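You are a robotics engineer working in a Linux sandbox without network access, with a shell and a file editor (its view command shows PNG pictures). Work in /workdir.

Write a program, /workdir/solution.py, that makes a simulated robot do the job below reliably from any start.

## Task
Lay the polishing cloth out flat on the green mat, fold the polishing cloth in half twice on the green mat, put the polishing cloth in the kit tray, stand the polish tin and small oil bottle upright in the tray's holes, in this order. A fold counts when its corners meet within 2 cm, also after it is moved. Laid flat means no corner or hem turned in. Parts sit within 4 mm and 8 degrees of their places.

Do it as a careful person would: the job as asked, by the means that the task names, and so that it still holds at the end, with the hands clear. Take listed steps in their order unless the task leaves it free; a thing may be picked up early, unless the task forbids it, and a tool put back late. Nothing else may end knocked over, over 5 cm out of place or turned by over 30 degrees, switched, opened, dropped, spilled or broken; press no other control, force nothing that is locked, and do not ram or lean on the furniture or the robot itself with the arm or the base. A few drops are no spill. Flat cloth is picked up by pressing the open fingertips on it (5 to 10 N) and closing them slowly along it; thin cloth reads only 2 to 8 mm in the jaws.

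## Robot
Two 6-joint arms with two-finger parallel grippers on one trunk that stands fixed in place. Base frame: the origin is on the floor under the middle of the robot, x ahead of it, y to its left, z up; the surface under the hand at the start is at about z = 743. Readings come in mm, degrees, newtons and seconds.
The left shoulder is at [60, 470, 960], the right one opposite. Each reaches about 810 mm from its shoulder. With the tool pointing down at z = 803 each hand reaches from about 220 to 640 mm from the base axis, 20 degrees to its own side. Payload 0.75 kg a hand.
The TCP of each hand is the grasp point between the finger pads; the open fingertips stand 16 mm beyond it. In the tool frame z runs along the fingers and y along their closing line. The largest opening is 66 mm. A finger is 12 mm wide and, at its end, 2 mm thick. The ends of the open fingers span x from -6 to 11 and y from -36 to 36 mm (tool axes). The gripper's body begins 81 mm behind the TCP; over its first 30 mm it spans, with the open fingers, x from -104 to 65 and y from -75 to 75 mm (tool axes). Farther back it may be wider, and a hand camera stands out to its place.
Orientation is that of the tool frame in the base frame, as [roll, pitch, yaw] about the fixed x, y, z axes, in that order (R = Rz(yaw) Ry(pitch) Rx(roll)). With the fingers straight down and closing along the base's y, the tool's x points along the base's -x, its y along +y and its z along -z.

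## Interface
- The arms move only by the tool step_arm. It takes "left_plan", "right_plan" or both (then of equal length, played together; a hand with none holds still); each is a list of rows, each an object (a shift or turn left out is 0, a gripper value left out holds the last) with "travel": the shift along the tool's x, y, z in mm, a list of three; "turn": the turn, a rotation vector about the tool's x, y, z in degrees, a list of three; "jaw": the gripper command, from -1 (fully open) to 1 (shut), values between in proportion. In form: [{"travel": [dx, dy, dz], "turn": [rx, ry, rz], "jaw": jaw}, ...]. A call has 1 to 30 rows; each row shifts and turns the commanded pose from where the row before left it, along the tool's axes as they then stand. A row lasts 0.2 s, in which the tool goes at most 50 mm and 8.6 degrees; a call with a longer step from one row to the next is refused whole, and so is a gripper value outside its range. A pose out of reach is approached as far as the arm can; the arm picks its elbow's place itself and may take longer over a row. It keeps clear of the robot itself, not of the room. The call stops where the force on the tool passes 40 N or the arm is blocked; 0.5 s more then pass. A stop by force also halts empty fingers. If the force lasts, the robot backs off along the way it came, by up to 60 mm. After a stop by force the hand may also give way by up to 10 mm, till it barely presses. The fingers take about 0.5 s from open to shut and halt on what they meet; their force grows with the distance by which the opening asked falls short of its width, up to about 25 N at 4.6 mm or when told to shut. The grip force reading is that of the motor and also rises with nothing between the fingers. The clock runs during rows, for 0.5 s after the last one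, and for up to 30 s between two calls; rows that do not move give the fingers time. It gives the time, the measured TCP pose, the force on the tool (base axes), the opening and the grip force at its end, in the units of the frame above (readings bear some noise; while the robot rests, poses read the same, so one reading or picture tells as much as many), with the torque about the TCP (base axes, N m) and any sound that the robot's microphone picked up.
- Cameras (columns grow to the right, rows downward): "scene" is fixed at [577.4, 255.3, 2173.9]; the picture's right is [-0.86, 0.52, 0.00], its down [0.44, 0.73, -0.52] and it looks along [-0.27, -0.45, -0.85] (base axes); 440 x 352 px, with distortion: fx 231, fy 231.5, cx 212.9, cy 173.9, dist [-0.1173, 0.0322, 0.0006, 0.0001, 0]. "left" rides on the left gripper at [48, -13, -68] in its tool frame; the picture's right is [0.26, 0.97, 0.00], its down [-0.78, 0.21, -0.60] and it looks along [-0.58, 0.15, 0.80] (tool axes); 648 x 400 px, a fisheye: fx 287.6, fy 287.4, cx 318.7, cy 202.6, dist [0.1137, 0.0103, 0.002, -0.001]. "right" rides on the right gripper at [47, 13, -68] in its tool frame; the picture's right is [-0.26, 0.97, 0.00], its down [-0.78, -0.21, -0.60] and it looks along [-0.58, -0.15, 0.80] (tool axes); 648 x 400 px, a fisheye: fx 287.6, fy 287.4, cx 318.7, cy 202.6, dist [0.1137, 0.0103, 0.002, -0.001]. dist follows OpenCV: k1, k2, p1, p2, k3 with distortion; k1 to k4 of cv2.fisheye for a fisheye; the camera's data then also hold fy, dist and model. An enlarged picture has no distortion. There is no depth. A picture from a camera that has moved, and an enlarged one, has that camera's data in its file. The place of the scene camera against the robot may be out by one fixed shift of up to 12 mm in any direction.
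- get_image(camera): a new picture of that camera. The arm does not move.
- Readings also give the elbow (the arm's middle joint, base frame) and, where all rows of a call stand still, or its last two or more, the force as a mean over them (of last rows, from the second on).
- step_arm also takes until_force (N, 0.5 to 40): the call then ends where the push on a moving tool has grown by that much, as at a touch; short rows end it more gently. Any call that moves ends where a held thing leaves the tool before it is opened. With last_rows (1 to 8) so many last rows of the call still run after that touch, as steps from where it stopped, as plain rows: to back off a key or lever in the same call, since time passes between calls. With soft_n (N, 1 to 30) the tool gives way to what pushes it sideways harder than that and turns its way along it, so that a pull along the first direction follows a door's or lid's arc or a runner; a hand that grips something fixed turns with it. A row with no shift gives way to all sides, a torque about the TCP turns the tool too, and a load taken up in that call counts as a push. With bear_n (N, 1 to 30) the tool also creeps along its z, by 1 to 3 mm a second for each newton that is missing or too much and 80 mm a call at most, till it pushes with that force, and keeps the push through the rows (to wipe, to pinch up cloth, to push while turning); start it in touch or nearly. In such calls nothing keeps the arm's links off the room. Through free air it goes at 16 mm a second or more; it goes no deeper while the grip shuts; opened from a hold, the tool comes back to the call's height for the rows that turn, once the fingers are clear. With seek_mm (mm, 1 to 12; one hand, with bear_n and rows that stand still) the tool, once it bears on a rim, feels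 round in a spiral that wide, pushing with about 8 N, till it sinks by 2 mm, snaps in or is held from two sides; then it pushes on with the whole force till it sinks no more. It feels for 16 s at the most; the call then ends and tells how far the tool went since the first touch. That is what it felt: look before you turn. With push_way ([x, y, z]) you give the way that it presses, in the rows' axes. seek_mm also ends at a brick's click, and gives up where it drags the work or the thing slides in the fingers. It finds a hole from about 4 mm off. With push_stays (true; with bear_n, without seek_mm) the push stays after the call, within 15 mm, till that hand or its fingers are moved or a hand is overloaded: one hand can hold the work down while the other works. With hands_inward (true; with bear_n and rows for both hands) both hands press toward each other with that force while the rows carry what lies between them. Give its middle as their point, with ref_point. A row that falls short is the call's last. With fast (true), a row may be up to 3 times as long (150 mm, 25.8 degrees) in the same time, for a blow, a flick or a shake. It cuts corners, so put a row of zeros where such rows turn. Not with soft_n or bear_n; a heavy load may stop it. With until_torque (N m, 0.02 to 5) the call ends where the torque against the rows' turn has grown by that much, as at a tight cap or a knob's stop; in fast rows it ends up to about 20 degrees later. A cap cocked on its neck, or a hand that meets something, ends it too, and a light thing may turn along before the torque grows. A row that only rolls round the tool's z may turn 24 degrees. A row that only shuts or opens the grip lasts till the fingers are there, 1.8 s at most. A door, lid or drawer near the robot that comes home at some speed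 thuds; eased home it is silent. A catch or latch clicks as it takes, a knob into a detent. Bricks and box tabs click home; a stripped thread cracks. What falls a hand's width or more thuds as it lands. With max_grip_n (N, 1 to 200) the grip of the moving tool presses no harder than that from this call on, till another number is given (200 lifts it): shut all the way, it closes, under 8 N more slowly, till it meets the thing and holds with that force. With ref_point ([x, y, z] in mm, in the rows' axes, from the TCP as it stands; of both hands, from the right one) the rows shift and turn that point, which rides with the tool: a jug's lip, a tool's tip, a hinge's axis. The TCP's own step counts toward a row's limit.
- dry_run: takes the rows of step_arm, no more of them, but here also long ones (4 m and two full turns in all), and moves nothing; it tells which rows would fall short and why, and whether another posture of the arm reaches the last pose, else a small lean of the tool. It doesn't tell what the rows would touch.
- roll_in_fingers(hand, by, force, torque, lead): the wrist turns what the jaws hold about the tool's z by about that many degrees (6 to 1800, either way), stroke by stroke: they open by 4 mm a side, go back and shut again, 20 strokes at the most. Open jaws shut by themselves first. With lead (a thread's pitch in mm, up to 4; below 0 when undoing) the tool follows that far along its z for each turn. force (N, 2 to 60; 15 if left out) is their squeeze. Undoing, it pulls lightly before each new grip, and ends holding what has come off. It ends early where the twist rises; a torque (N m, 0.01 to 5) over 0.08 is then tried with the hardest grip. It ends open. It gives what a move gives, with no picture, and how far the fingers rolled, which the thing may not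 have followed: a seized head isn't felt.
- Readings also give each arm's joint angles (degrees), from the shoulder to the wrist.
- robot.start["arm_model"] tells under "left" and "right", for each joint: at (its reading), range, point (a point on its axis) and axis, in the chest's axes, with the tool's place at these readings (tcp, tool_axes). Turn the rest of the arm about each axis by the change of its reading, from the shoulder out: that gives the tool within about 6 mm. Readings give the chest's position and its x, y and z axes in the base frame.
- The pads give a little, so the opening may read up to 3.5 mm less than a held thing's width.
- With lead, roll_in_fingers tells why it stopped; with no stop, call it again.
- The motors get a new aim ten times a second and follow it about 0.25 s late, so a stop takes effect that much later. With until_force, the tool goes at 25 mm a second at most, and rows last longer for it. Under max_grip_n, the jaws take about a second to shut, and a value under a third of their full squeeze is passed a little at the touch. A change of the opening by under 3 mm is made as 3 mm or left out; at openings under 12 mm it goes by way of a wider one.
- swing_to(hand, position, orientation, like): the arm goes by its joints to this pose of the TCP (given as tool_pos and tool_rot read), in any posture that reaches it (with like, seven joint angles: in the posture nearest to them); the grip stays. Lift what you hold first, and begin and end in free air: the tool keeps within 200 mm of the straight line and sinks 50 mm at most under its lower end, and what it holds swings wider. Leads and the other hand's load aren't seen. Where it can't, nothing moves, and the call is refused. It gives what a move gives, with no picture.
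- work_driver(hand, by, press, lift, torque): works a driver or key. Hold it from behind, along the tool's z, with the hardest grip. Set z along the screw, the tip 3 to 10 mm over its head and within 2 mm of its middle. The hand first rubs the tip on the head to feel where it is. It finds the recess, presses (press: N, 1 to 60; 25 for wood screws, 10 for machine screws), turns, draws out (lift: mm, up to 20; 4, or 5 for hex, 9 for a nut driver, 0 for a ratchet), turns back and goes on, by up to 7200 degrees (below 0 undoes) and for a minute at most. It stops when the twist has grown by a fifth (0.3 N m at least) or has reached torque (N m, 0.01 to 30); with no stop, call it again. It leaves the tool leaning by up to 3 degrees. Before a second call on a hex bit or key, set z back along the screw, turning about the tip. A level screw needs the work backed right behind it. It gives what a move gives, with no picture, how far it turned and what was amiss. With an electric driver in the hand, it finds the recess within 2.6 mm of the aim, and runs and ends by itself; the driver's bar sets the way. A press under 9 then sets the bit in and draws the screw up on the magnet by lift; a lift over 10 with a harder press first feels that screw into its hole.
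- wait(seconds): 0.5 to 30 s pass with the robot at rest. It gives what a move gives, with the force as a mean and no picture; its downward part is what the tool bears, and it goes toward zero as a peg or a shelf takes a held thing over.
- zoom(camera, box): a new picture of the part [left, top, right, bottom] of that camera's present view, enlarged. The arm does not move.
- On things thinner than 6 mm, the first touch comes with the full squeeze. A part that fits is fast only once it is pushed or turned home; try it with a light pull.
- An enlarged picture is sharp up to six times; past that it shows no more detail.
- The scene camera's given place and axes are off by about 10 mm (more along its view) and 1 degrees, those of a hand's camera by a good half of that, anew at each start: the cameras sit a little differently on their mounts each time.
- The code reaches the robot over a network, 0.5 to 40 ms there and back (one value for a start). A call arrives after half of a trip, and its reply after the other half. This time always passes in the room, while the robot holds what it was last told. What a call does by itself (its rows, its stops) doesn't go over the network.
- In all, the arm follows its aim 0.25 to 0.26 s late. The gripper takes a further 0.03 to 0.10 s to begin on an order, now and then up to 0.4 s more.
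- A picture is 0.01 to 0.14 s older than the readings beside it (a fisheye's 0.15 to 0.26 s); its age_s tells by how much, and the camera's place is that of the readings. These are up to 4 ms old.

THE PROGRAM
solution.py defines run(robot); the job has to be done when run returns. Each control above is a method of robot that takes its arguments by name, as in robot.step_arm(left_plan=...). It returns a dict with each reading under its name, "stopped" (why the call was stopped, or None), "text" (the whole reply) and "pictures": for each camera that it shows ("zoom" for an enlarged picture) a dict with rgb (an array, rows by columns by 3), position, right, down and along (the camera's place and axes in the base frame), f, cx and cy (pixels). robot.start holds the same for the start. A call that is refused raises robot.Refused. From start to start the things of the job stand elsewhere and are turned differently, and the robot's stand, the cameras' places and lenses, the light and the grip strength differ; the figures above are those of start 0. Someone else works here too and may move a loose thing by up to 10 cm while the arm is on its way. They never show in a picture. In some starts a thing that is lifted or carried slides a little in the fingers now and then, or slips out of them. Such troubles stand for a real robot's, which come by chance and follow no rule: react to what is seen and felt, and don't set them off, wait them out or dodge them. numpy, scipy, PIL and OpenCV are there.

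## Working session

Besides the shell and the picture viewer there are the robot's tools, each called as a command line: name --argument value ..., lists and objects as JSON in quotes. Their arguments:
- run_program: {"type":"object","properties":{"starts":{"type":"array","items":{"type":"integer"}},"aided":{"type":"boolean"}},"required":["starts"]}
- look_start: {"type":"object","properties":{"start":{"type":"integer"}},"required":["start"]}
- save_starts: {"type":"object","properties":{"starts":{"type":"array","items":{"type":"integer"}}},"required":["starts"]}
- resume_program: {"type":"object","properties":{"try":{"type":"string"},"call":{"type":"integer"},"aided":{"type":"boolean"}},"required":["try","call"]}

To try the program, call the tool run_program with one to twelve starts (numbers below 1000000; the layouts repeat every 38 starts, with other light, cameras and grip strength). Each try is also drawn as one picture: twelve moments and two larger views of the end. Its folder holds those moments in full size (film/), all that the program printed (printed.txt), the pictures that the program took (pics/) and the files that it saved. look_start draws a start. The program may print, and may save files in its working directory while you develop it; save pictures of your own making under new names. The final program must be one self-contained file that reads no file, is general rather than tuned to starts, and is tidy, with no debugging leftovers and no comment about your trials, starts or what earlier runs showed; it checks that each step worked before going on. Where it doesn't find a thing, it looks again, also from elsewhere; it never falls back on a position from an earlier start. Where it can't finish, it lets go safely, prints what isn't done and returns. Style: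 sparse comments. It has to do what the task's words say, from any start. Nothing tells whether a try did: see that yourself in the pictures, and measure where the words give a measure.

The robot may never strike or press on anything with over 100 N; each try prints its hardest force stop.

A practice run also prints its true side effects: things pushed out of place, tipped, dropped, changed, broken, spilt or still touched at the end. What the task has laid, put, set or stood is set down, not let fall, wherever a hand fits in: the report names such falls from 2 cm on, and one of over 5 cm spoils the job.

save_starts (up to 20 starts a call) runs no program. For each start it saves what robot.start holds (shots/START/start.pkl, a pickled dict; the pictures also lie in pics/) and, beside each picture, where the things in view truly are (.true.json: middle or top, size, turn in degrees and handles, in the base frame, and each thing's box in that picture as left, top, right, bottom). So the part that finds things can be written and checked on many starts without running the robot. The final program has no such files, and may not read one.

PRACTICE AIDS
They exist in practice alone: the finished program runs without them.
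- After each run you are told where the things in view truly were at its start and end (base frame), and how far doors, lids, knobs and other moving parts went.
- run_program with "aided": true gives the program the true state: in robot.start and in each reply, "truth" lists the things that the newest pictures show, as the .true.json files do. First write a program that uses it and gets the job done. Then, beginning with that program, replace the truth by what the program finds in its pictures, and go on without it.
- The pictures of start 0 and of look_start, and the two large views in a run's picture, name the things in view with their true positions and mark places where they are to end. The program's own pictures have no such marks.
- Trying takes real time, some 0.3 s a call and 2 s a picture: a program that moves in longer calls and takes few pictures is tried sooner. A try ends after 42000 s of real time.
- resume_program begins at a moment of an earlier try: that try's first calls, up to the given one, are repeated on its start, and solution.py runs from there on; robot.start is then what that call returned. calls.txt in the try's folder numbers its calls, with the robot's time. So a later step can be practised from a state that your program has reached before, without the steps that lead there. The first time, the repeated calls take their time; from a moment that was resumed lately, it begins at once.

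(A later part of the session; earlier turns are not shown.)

```bash
cd /workdir; cat src/g_kitsight.py; cat src/a_geometry.py
```

```text
# ---------------------------------------------------------------- seeing the kit

BENCH = -3.0
TRAY_TOP = 27.0
TRAY_FLOOR = 2.0
HOLE_DEPTH = 14.0
TRAY_HALF = np.array([155.0, 116.0])
WELL = np.array([-39.0, 0.0, 0.0])
WELL_HALF = np.array([110.0, 110.0])


def lean_of(pose):
    return np.degrees(np.arccos(np.clip(pose[2, 2], -1, 1)))


def part_colours(view):
    """From 0 to 1, how much each pixel has of the parts' colours, and how little."""
    red = np.clip((-view.over_red - 0.25) / 0.6, 0, 1) * (view.over_blue < 0.7)
    brown = np.clip((-view.over_red - 0.12) / 0.25, 0, 1) * np.clip((view.over_red + 1.2) / 0.2, 0, 1)
    grey = np.exp(-(view.over_red ** 2 + (view.over_blue - 0.15) ** 2) / 0.2 ** 2)
    layers = {"red": red, "brown": brown, "grey": grey}
    return {**layers, **{"not " + colour: 1 - layer for colour, layer in layers.items()}}


class Part:
    """A round thing, known by the colours along some of its rings; its frame has z from the foot to the top."""

    def __init__(self, name, radius, height, grip, hole, play, match, rings, flank=None):
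        self.name, self.radius, self.height, self.grip = name, radius, height, grip
        self.hole, self.play, self.match, self.rings, self.flank = at(hole, TRAY_TOP), play, match, rings, flank

    def sole(self, pose):
        """The point under the part's middle that is level with its lowest edge."""
        return at(apply(pose, self.height / 2 * UP), pose[2, 3] - self.radius * norm(pose[:2, 2]))

    def extent(self, pose):
        """How far the part reaches out sideways from its middle."""
        return self.radius + self.height / 3 * norm(pose[:2, 2])

    def fit(self, view, guesses, freedom, least):
        """The pose that suits the view best, near one of the guesses and with this freedom to shift and turn; or None."""
        layers, pivot = part_colours(view), 0.7 * self.height * UP

        def score(poses):
            facing = bearing((view.pose[:3, 3] - poses[:, None, :3, 3]) @ poses[:, :3, :3])
            shares = []
            for colour, rings in (self.flank if lean_of(guesses[0]) > 60 else self.rings).items():
                z, radius, angle = np.array([(z, radius, side * angle) for z, radius, *arc in rings
                                             for angle in np.arange(*arc, 12) for side in (-1, 1)]).T
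                ring = radius[:, None] * heading(facing + angle)
                points = np.dstack([ring, np.broadcast_to(z, ring.shape[:2])]) @ np.swapaxes(poses[:, :3, :3], 1, 2)
                shares.append(view.sample(layers[colour], points + poses[:, None, :3, 3]).mean(1))
            return np.prod(shares, 0)

        def moved(moves):
            return frame(apply(best, pivot) + moves[..., :3], rot_vec(moves[..., 3:]) @ best[:3, :3]) @ frame(-pivot)

        best = guesses[np.argmax(np.concatenate([score(some) for some in np.array_split(guesses, len(guesses) // 4000 + 1)]))]
        move, quality = climb(lambda moves, _: score(moved(moves)), np.zeros(6), freedom, [1.5, 1, 1, 0.6, 0.4, 0.2])
        return moved(move) if quality > least else None

    def find(self, view, level):
        """The pose of the part, standing or lying on the heights that level gives for points; or None."""
        colour, rings = next(iter(self.rings.items()))
        pixels = np.argwhere(grow(part_colours(view)[colour] > 0.7, 3))[::3, ::-1]

        def spots(height, pitch):
            seen = np.vstack([view.ground(pixels, z + height) for z in (BENCH, TRAY_TOP)])
            cells = np.unique(np.round(seen[norm(seen - view.pose[:3, 3]) < 560, :2] / 12), axis=0)
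            around = np.mgrid[-12:13:pitch, -12:13:pitch].reshape(2, -1).T
            points = np.unique((12 * cells[:, None] + around).reshape(-1, 2), axis=0)
            return np.c_[points, level(points)]

        feet, middles = spots(rings[0][0], 3), spots(self.radius, 6) + self.radius * UP
        pose = self.fit(view, frame(feet), [1, 1, 0, 0, 0, 0], self.match) if len(feet) else None
        if pose is None and self.flank and len(middles):
            lying = frame(np.zeros(3), rot_z(np.arange(0, 360, 15)) @ rot_y(90)) @ frame(-self.height / 2 * UP)
            pose = self.fit(view, (frame(middles)[:, None] @ lying).reshape(-1, 4, 4), [1, 1, 0, 0, 0, 2], 0.4)
        return pose

    def refit(self, view, guess, loose):
        """The part's pose near a guess, or None; a loose part may also have sunk or tipped."""
        shifts = np.mgrid[-15:16:3, -15:16:3, -18 * loose:3 * loose + 1:3].reshape(3, -1).T
        if not loose:
            return self.fit(view, frame(shifts) @ guess, [1, 1, 0, 0, 0, 0], 0.2)
        tipped = guess @ frame(np.zeros(3), rot_vec(np.mgrid[-18:19:3, -18:19:3, :1].reshape(3, -1).T))
        return self.fit(view, np.vstack([frame(shifts) @ guess, tipped]), [1, 1, 1.5, 1.5, 1.5, 0], 0.2)


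# rings by colour: height, radius, and arc to either side of the direction toward the camera
TIN = Part("polish tin", 27.5, 28.0, 12.5, (111.3, 72.5), 2.0, 0.41, {
    "red": [(28, 21, 6, 180), (28, 23, 6, 180), (28, 23.9, 6, 180)],
    "not red": [(28, 24.9, 6, 180), (28, 26, 6, 180)]})
BOTTLE = Part("small oil bottle", 16.0, 75.0, 20.0, (111.3, -82.0), 1.5, 0.28, {
    "brown": [(55, 12.5, 6, 115), (60, 10.8, 6, 100), (48.5, 15.5, 6, 55), (16, 16, 6, 55)],
    "grey": [(75, 8.6, 6, 180), (64.5, 9.2, 6, 75), (45.5, 16, 6, 55), (43, 16, 6, 55), (21.5, 16, 6, 55)],
    "not grey": [(75, 10.3, 114, 180), (61.5, 9.8, 6, 70), (16, 16, 6, 55)],
    "not brown": [(50, 16.5, 70, 130), (45.5, 16, 6, 60), (64, 9.2, 6, 75), (21.5, 16, 6, 55)]}, {
    "brown": [(z, 16, 6, 70) for z in (3, 9, 15, 50)] + [(55, 12.5, 6, 70)],
    "grey": [(z, 16, 6, 60) for z in (22, 33, 44)] + [(z, 9.2, 6, 60) for z in (68, 73)],
    "not brown": [(z, 19, 84, 90) for z in (3, 9, 15, 50, 55)] + [(z, 16, 6, 40) for z in (22, 44)],
    "not grey": [(z, 19, 84, 90) for z in (22, 33, 44)] + [(z, 12.5, 84, 90) for z in (68, 73)]})
PARTS = (TIN, BOTTLE)


def outside_well(tray, points):
    """How far points lie outside the tray's well; below 0 inside it."""
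    return (np.abs((points - apply(tray, WELL)[:2]) @ tray[:2, :2]) - WELL_HALF).max(-1)


def tray_edges(eye):
    """Points on the tray's edges in its own frame, the way off the wood, and which are its outline."""
    points, normals = [], []
    for centre, half in ((np.zeros(2), TRAY_HALF), (WELL[:2], -WELL_HALF)):
        for normal in np.round(heading(np.arange(4) * 90)):
            points.append(centre + half * (normal + perp(normal) * np.linspace(-0.95, 0.95, 30)[:, None]))
            normals.append(np.tile(normal, (30, 1)))
    for part in (TIN, BOTTLE):
        normals.append(heading(np.arange(30) * 12))
        points.append(part.hole[:2] - (part.radius + part.play) * normals[-1])
    points, normals = np.vstack(points), np.vstack(normals)
    outline = np.arange(len(points)) < 120
    walls = outline & (((eye[:2] - points) * normals).sum(1) > 0)
    return np.c_[points, np.where(walls, BENCH, TRAY_TOP)], np.c_[normals, np.zeros(len(points))], outline


def fit_tray(view, guess, scales, steps):
    """The tray's pose near a guess, and the share of its edges that are seen there."""
    points, normals, outline = tray_edges(apply(np.linalg.inv(guess), view.pose[:3, 3]))

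    def score(moves, step):
        poses = guess @ frame(moves[:, :3], rot_z(moves[:, 3]))
        sides = [(points + side * max(0.7 * step, 0.5) * normals) @ np.swapaxes(poses[:, :3, :3], 1, 2)
                 + poses[:, None, :3, 3] for side in (-1, 1)]
        colour = np.diff([view.sample(view.over_red, side[:, outline]) for side in sides], axis=0)[0]
        shade = -np.diff([view.sample(view.light, side[:, ~outline]) for side in sides], axis=0)[0]
        return np.tanh(np.maximum(np.c_[colour, shade], 0) / 0.2).mean(1)

    move, quality = climb(score, np.zeros(4), scales, steps)
    return guess @ frame(at(move, 0), rot_z(move[3])), quality


def find_tray(view):
    """The tray's pose, with x toward its holes, from a view of all of it; or None."""
    wood = shrink((np.hypot(view.over_red + 0.17, 0.6 * (view.over_blue - 0.36)) < 0.15) & (view.light > 3.9), 1)
    if not wood.any():
        return None
    labels, _ = ndimage.label(grow(wood, 5))
    pixels = np.argwhere(grow(wood & (labels == np.argmax(np.bincount(labels[wood]))), 1))[:, ::-1]
    centre, size, angle = cv2.minAreaRect(view.ground(pixels, TRAY_TOP)[:, :2].astype(np.float32))
    if np.abs(np.sort(size)[::-1] - 2 * TRAY_HALF).max() > 35:
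        return None
    fits = [fit_tray(view, frame(at(centre, 0), rot_z(angle + 90 * (size[1] > size[0]) + turn)),
                     [1, 1, 0, 0.25], [5, 3, 1.5, 0.8, 0.4]) for turn in (0, 180)]
    pose, quality = max(fits, key=lambda fit: fit[1])
    return pose if quality > 0.25 else None
"""Spread, fold and pack a polishing cloth, then stand the tin and the bottle in the tray.

Places are given in the mat's frame: origin in the middle of its top, x away from the
robot, y to the robot's left, z up, in mm. Hand poses are those of the fingertips.
"""
import collections
import contextlib
import copy
import itertools

import cv2
import numpy as np
from scipy import ndimage
from scipy.interpolate import BPoly
from scipy.optimize import least_squares
from scipy.spatial import cKDTree
from scipy.spatial.transform import Rotation

HANDS = ("left", "right")
SIDE = {"left": 1, "right": -1}
OTHER = {"left": "right", "right": "left"}
UP = np.array([0.0, 0.0, 1.0])

TIP = 16.0
FULL_GAP = 66.0
MAT_HEIGHT = 743.0
MAT_HALF = np.array([228.0, 238.0])
GRID_PITCH = 20.0
GRID_ORIGIN = np.array([10.0, 0.0])
CLOTH = 326.0


class Failure(Exception):
    """A step that could not be done."""


# ---------------------------------------------------------------- geometry

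def unit(v):
    v = np.asarray(v, float)
    return v / (np.linalg.norm(v, axis=-1, keepdims=True) + 1e-12)


def norm(v):
    return np.linalg.norm(v, axis=-1)


def perp(v):
    return np.stack([-v[..., 1], v[..., 0]], -1)


def heading(degrees):
    a = np.radians(degrees)
    return np.stack([np.cos(a), np.sin(a)], -1)


def bearing(v):
    return np.degrees(np.arctan2(v[..., 1], v[..., 0]))


def wrap(degrees):
    return (degrees + 180.0) % 360.0 - 180.0


def at(xy, z):
    return np.array([xy[0], xy[1], z], float)


def ring_of(centre, radius, z=0.0):
    return np.c_[centre[:2] + radius * heading(np.arange(0, 360, 30)), np.full(12, z)]


def box_of(centre, half):
    return np.array([at(centre[:2] + np.multiply(half, k), 0) for k in itertools.product((-1, 0, 1), repeat=2)])


def hull_of(points, margin):
    """Twelve points round the given ones, so far outside them."""
    ways = heading(np.arange(15, 360, 30))
    return np.c_[points[np.argmax(points[:, :2] @ ways.T, 0), :2] + margin * ways, np.zeros(12)]


def turn_about(axis, degrees):
    """Rotation matrices about a coordinate axis, for any shape of angles."""
    a = np.radians(degrees)
    i, j = (axis + 1) % 3, (axis + 2) % 3
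    R = np.zeros(np.shape(a) + (3, 3))
    R[..., axis, axis] = 1
    R[..., i, i] = R[..., j, j] = np.cos(a)
    R[..., j, i] = np.sin(a)
    R[..., i, j] = -np.sin(a)
    return R


def rot_y(degrees):
    return turn_about(1, degrees)


def rot_z(degrees):
    return turn_about(2, degrees)


def rot_vec(degrees):
    return Rotation.from_rotvec(degrees, degrees=True).as_matrix()


def vec_rot(R):
    return Rotation.from_matrix(R).as_rotvec(degrees=True)


def frame(p, R=np.eye(3)):
    T = np.zeros(np.shape(R)[:-2] + (4, 4))
    T[..., :3, :3], T[..., :3, 3], T[..., 3, 3] = R, p, 1
    return T


def shifted(T, by):
    return frame(T[..., :3, 3] + by, T[..., :3, :3])


def apply(T, points):
    return np.asarray(points, float) @ T[:3, :3].T + T[:3, 3]


def between(A, B, t):
    R = A[:3, :3] @ rot_vec(t * vec_rot(A[:3, :3].T @ B[:3, :3]))
    return frame(A[:3, 3] + t * (B[:3, 3] - A[:3, 3]), R)


def along(way, marks):
    """Poses at fractional indices into a list of poses."""
    return np.array([between(way[int(m)], way[int(m) + 1], m % 1) for m in marks - 1e-9])


def leg_lengths(ways, step, turn):
    """How many steps of this size and turn each leg of the hands' ways takes."""
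    return np.max([[max(norm(B[:3, 3] - A[:3, 3]) / step, norm(vec_rot(A[:3, :3].T @ B[:3, :3])) / turn, 1e-3)
                    for A, B in zip(way, way[1:])] for way in ways.values()], 0)


def hand_pose(p, yaw, tilt=0.0):
    """Fingertips at p, level with each other, pointing down and by tilt toward yaw."""
    return frame(p, rot_z(yaw) @ rot_y(180.0 - np.asarray(tilt, float)))


def climb(score, start, scales, steps):
    """Searches ever finer grids for the values that score best; returns them and their score."""
    grid = np.array(list(itertools.product(*[np.arange(-2, 3) * s if s else [0] for s in scales])))
    for step in steps:
        scores = score(start + step * grid, step)
        start = start + step * grid[np.argmax(scores - 1e-4 * norm(grid))]
    return start, scores.max()
```

```bash
cd /workdir; cat src/h_kit.py; cat src/i_job.py
```

```text
# ---------------------------------------------------------------- packing the tin and the bottle

class KitWork:
    """Finds the tray and the parts, and stands the parts in their holes."""

    # where to look, in turn: middle and half size
    AREAS = [((0, 310), (230, 60)), ((0, -370), (200, 130)), ((0, 0), (230, 230)), ((-130, 330), (130, 130)),
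             ((150, 330), (150, 130)), ((-80, -420), (170, 200)), ((100, -420), (220, 200)), ((300, 0), (90, 300))]
    # how high over everything a part is carried: it may slide down in the jaws
    CLEARANCE = 22.0

    def __init__(self, rig):
        self.rig = rig
        self.arms = rig.arms
        self.places = {}
        self.inhand = None
        self.tray = None
        self.relay = at(np.clip(rig.front - [70, 0], 60 - MAT_HALF, MAT_HALF - 60), 0)

    @property
    def packer(self):
        return self.rig.nearer(self.tray[:2, 3])

    def off_tray(self, points):
        """How far points lie outside the tray's outline."""
        if self.tray is None:
            return np.inf
        return (np.abs((points[..., :2] - self.tray[:2, 3]) @ self.tray[:2, :2]) - TRAY_HALF).max(-1)

    def level(self, points):
        """The height of what a part would rest on at these points."""
        ground = np.where((np.abs(points[..., :2]) < MAT_HALF).all(-1), 0, BENCH)
        if self.tray is None:
            return ground
        return np.select([outside_well(self.tray, points[..., :2]) < 0, self.off_tray(points) < 0], [TRAY_FLOOR + 5, TRAY_TOP], ground)

    def views(self, areas):
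        for centre, half in areas:
            hand = self.rig.nearer(centre)
            self.rig.withdraw([OTHER[hand]])
            view = self.rig.inspect(hand, box_of(centre, half))
            if view:
                yield view

    def note(self, part, pose):
        self.places[part], sole = pose, part.sole(pose)
        self.rig.things[part.name] = (sole[:2], np.full(2, part.extent(pose)), sole[2] + part.height)

    def locate(self, *parts):
        """Looks for the parts where they were last seen, then all over the bench."""
        missing = list(parts)
        for view in self.views([(self.places[part][:2, 3], (110, 110)) for part in parts if part in self.places] + self.AREAS):
            for part in missing[:]:
                pose = part.find(view, self.level)
                if pose is not None:
                    self.note(part, pose)
                    missing.remove(part)
            if not missing:
                return
        raise Failure(f"the {missing[0].name} was not found on the bench")

    def locate_tray(self):
        last = [] if self.tray is None else [(self.tray[:2, 3], self.rig.things["tray"][1] + 27)]
        for view in self.views(last + sorted(self.AREAS, key=lambda area: area[0][1] >= 0)):
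            tray = find_tray(view)
            if tray is not None:
                self.tray = tray
                self.rig.things["tray"] = (tray[:2, 3], np.abs(tray[:2, :2]) @ TRAY_HALF - 12, TRAY_TOP)
                return
        raise Failure("the kit tray was not found")

    def standing_grips(self, arm, part, goal):
        """Hand poses on a standing part, the same with the part at goal, and their costs; the jaws close along any lean."""
        place, rise = self.places[part], part.grip * UP
        turns, tilts = (a.ravel() for a in np.meshgrid(np.arange(-120, 121, 15), np.arange(0, 41, 5)))
        picks = hand_pose(place[:3, 3] + rise, arm.outward(place[:3, 3]) + turns, tilts)
        costs = tilts / 10 + (turns / 70) ** 2 + 60 * np.abs(perp(picks[:, :2, 1]) @ place[:2, 2])
        return [picks, hand_pose(goal + rise, arm.outward(goal), tilts)], costs

    def lying_grips(self, arm, part, goal):
        """Hand poses aslant on a fallen part, the same with the part lying and standing at goal, and their costs."""
        place, middle = self.places[part], 0.45 * part.height * UP
        flips, turns, tilts = (a.ravel() for a in np.meshgrid([1, -1], np.arange(-120, 121, 15), np.arange(25, 66, 5)))
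        yaws = arm.outward(goal) + turns
        stages = [hand_pose(apply(place, middle), bearing(place[:, 2]) + 90 * (1 + flips), flips * tilts),
                  hand_pose(goal + (part.radius + self.CLEARANCE) * UP, yaws, flips * tilts),
                  hand_pose(goal + middle, yaws, flips * (tilts - 90))]
        return [poses @ frame(12 * UP) for poses in stages], np.abs(tilts - 45) / 10 + (turns / 120) ** 2

    def plan_grip(self, hand, part, goal):
        """The best hand pose on the part where it is, and the one that holds it over goal; or None."""
        rig, arm = self.rig, self.arms[hand]
        stages, costs = (self.lying_grips if lean_of(self.places[part]) > 60 else self.standing_grips)(arm, part, goal)
        picks = stages[0]
        with rig.touching(part.name), rig.touching("tray"):
            ok = np.all([rig.clear_above(hand, poses) for poses in stages], 0)
            costs = costs - np.minimum(rig.room(hand, arm.solve(picks)), 45) / 8
        tips = picks[:, None, :3, 3] + np.r_[-42:-28:4, 30:44:4][:, None] * picks[:, None, :3, 1]
        best = np.argmin(costs + 2 * (self.level(tips) > tips[..., 2]).sum(1) + 999 * ~ok)
        return (picks[best], stages[1][best]) if ok[best] else None

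    def hover(self, hand, part, pose):
        """Takes the open hand to just above the part that this pose grips."""
        over = shifted(pose, (part.height - part.grip + 14) * UP)
        self.rig.withdraw([OTHER[hand]])
        self.rig.swing({hand: shifted(over, 45 * UP)}, {hand: FULL_GAP})
        self.rig.settle(hand, over, 3)

    def grip(self, hand, part, pose):
        """Goes straight down to this pose and shuts the jaws; tells whether they hold the part."""
        self.rig.settle(hand, shifted(pose, (self.arms[hand].target - pose)[2, 3] * UP), 1.2)
        if self.rig.move({hand: pose}, 50, close=True):
            return False
        self.rig.jaws([hand], 2 * part.radius + np.array([10, 7, 4, 0, -10, -10]))
        return self.holding(hand, part)

    def grasp(self, hand, part, pose):
        """Grips the part where a last look from close by shows it; tells whether that worked."""
        self.hover(hand, part, pose)
        place = self.places[part]
        seen = part.refit(self.rig.look(hand, learn=False), place, self.off_tray(place[:3, 3]) < part.radius and lean_of(place) < 60)
        if seen is None:
            return False
        shift = apply(seen, part.height / 2 * UP) - apply(place, part.height / 2 * UP)
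        if not self.grip(hand, part, shifted(pose, shift)):
            return False
        self.rig.things.pop(part.name)
        self.inhand = np.linalg.inv(self.arms[hand].pose) @ shifted(place, shift)
        return True

    def holding(self, hand, part):
        return abs(self.arms[hand].gap - 2 * part.radius + 1.5) < 5

    def check_grip(self, hand, part):
        """Looks at how the part sits in the jaws by now; returns the view."""
        view, pose = self.rig.look(hand, learn=False), self.arms[hand].pose
        seen = part.refit(view, pose @ self.inhand, True)
        if seen is not None:
            self.inhand = np.linalg.inv(pose) @ seen
        return view

    def upright_at(self, hand, foot):
        """The hand pose that holds the part upright with its foot here."""
        held = self.arms[hand].target @ self.inhand
        turn = rot_vec(lean_of(held) * unit(np.cross(held[:3, 2], UP)))
        return frame(foot, turn @ held[:3, :3]) @ np.linalg.inv(self.inhand)

    def carry(self, hand, part, goal, pose):
        """Carries the part by the lowest way to above goal, turning the hand as in pose; tells whether it got there."""
        rig, first = self.rig, self.arms[hand].target
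        start, extent = part.sole(first @ self.inhand), part.extent(first @ self.inhand)
        ways = []
        for via in [(start + goal) / 2, *ring_of(start, 80), *ring_of(goal, 80)]:
            soles = np.vstack([np.linspace(a, b, int(norm(b - a) / 15) + 2) for a, b in ((start, via), (via, goal))])
            tops = [top * (norm(np.maximum(np.abs(soles[:, :2] - centre) - half, 0)) < extent + 18)
                    for centre, half, top in rig.things.values()]
            soles[:, 2] = ndimage.maximum_filter1d(np.max(tops, 0), 3) + self.CLEARANCE
            turns = rot_z(wrap(bearing(pose[:, 1]) - bearing(first[:, 1])) * np.linspace(-0.15, 1.1, len(soles)).clip(0, 1))
            poses = frame(soles, turns) @ frame(-start) @ first
            ways.append((soles[:, 2].sum() + 20 * soles[:, 2].max() + 1e4 * (~rig.feasible({hand: poses})).sum(), poses))
        return not rig.move({hand: min(ways, key=lambda way: way[0])[1]}, 120, ease=True) and self.holding(hand, part)

    def set_down(self, hand, part):
        """Stands the held part on the mat, where both hands reach it."""
        rig = self.rig
        if lean_of(self.arms[hand].pose @ self.inhand) < 60:
            self.check_grip(hand, part)
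        pose = self.upright_at(hand, self.relay)
        if rig.move({hand: [shifted(pose, z * UP) for z in (self.CLEARANCE, 7)]}, 45):
            return False
        rig.trim([hand])
        return not rig.move({hand: shifted(pose, -1.5 * UP)}, 20, close=True)

    def insert(self, hand, part):
        """Lowers the part from above its hole into it; tells whether it went in."""
        rig, arm = self.rig, self.arms[hand]
        for aside in ((0, 0), (0, 0), (1.3, 0), (-1.3, 0), (0, 1.3), (0, -1.3)):
            tray, quality = fit_tray(self.check_grip(hand, part), self.tray, [1, 1, 0, 0], [1.5, 0.8, 0.4, 0.2])
            rim = self.upright_at(hand, apply(tray, part.hole + at(aside, 0)))
            if quality < 0.1 or not self.holding(hand, part) or not rig.feasible({hand: shifted(rim, 5 * UP)}):
                return False
            rig.settle(hand, shifted(rim, 5 * UP), 0.7)
            if not self.holding(hand, part):
                return False
            rig.move({hand: shifted(rim, -5.5 * UP)}, 20, close=True)
            if arm.pose[2, 3] < rim[2, 3] - 3.3:
                rig.move({hand: shifted(rim, -min(HOLE_DEPTH + 1, rim[2, 3] - TRAY_TOP - 2) * UP)}, 20, close=True)
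                return True
            rig.move({hand: shifted(rim, self.CLEARANCE * UP)}, 40, close=True)
        return False

    def bring(self, hand, part, goal, pick, drop):
        """Takes the part to goal, which is its hole or the mat; tells whether it now stands on the mat."""
        if not self.grasp(hand, part, pick) or not self.carry(hand, part, goal, drop):
            return False
        if goal is not self.relay:
            back = hand_pose(self.relay, self.arms[hand].outward(self.relay))
            if self.insert(hand, part) or not self.holding(hand, part) or not self.carry(hand, part, self.relay, back):
                return False
        return self.set_down(hand, part)

    def let_go(self, hand, part):
        """Opens the jaws once the part is down, and raises the hand."""
        rig, arm = self.rig, self.arms[hand]
        if self.inhand is not None:
            sole = part.sole(arm.target @ self.inhand)
            if self.holding(hand, part) and sole[2] > self.level(sole) + 3:
                rig.move({hand: shifted(arm.target, (self.level(sole) - sole[2]) * UP)}, 25, close=True)
            self.note(part, arm.pose @ self.inhand)
            self.inhand = None
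        rig.jaws([hand], np.maximum([2 * part.radius + 1, 2 * part.radius + 7, FULL_GAP], min(arm.gap, FULL_GAP)))
        rig.move({hand: shifted(arm.target, (part.height - part.grip + 35) * UP)}, 70, ease=True, close=True)
        rig.trim([hand])

    def advance(self, part):
        """Moves the part to its hole, or first to the mat if the tray's hand cannot do that; tells whether it stands there."""
        errands = [(self.packer, self.relay), (OTHER[self.packer], self.relay)]
        if lean_of(self.places[part]) < 60 and self.plan_grip(self.packer, part, self.relay):
            self.locate_tray()
            errands.insert(0, (self.packer, apply(self.tray, part.hole)))
        for hand, goal in errands:
            poses = self.plan_grip(hand, part, goal)
            if poses:
                try:
                    return self.bring(hand, part, goal, *poses)
                finally:
                    self.let_go(hand, part)
        raise Failure(f"the {part.name} is out of reach")

    def unseated(self, part):
        """Below 1 if views from two sides show the part upright on the floor of its hole; None if it is not at the hole."""
        self.locate_tray()
        hole, offsets, poses = apply(self.tray, part.hole), [], []
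        for turn in (-45, 45):
            view = self.rig.inspect(self.packer, box_of(hole, (55, 55)), 34, turn)
            if view is None:
                raise Failure("the tray could not be looked into")
            seat = apply(fit_tray(view, self.tray, [1, 1, 0, 0], [1.5, 0.8, 0.4])[0], part.hole) - HOLE_DEPTH * UP
            poses.append(part.refit(view, frame(seat), True))
            if poses[-1] is None:
                return None
            top = view.project(apply(poses[-1], part.height * UP))
            offsets.append((view.ground(top, seat[2] + part.height) - seat)[:2])
        self.note(part, frame(seat, between(*poses, 0.5)[:3, :3]))
        return max(norm(np.array([*offsets, np.subtract(*offsets)])).max() / (part.play + 2.5), lean_of(self.places[part]) / 8)

    def straighten(self, part):
        """Shuts the jaws about the hole's axis, which rights a part that leans in it."""
        self.places[part][2, 3] = TRAY_TOP + 5 - part.grip
        poses = self.plan_grip(self.packer, part, apply(self.tray, part.hole))
        if poses is None:
            raise Failure(f"the {part.name} is out of reach")
        self.hover(self.packer, part, poses[0])
        self.grip(self.packer, part, poses[0])
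        self.let_go(self.packer, part)

    def stow(self, part):
        """Stands the part in its hole, from wherever it is or comes to be."""
        on_mat, straightened = False, 0
        for _ in range(14):
            misfit = self.unseated(part) if self.off_tray(self.places[part][:3, 3]) < 20 else None
            if misfit is not None and misfit < 1:
                return
            if misfit is not None and straightened < 2:
                straightened += 1
                self.straighten(part)
                continue
            if on_mat:
                self.note(part, frame(at(self.places[part][:2, 3], 0)))
            else:
                self.locate(part)
            try:
                on_mat, straightened = self.advance(part), 0
            except Failure as failure:
                print("Trying again:", failure)
                on_mat = False
        raise Failure(f"the {part.name} could not be stood in its hole")
# ---------------------------------------------------------------- the job

ROUNDS = 12


def stow_cloth(cloth, kit):
    """Spreads, folds and packs the cloth, and begins anew whenever a check fails."""

    def one_round(limit):
        cloth.unpack(kit.tray)
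        patch = cloth.fold_twice(cloth.spread(), limit)
        kit.locate_tray()
        cloth.pack(patch, kit.tray)
        cloth.check_packed(kit.tray, limit)

    # the corners' distance is seen to a few millimetres, so the first rounds keep that much in hand
    for limit in np.linspace(17.5, 21, ROUNDS):
        if cloth.attempt(one_round, limit):
            return
    raise Failure("the polishing cloth would not stay neatly folded")


def run(robot):
    rig = Rig(robot)
    open_steps = ["fold the polishing cloth and put it in the tray", *(f"stand the {part.name} in its hole" for part in PARTS)]
    try:
        rig.calibrate()
        kit = KitWork(rig)
        kit.locate(*PARTS)
        kit.locate_tray()
        stow_cloth(ClothWork(rig), kit)
        open_steps.pop(0)
        for part in PARTS:
            kit.stow(part)
            open_steps.pop(0)
    except (Failure, robot.Refused) as failure:
        print(f"Stopped: {failure}. Not done: {'; '.join(open_steps)}.")
    with contextlib.suppress(Failure, robot.Refused):
        rig.withdraw()
```

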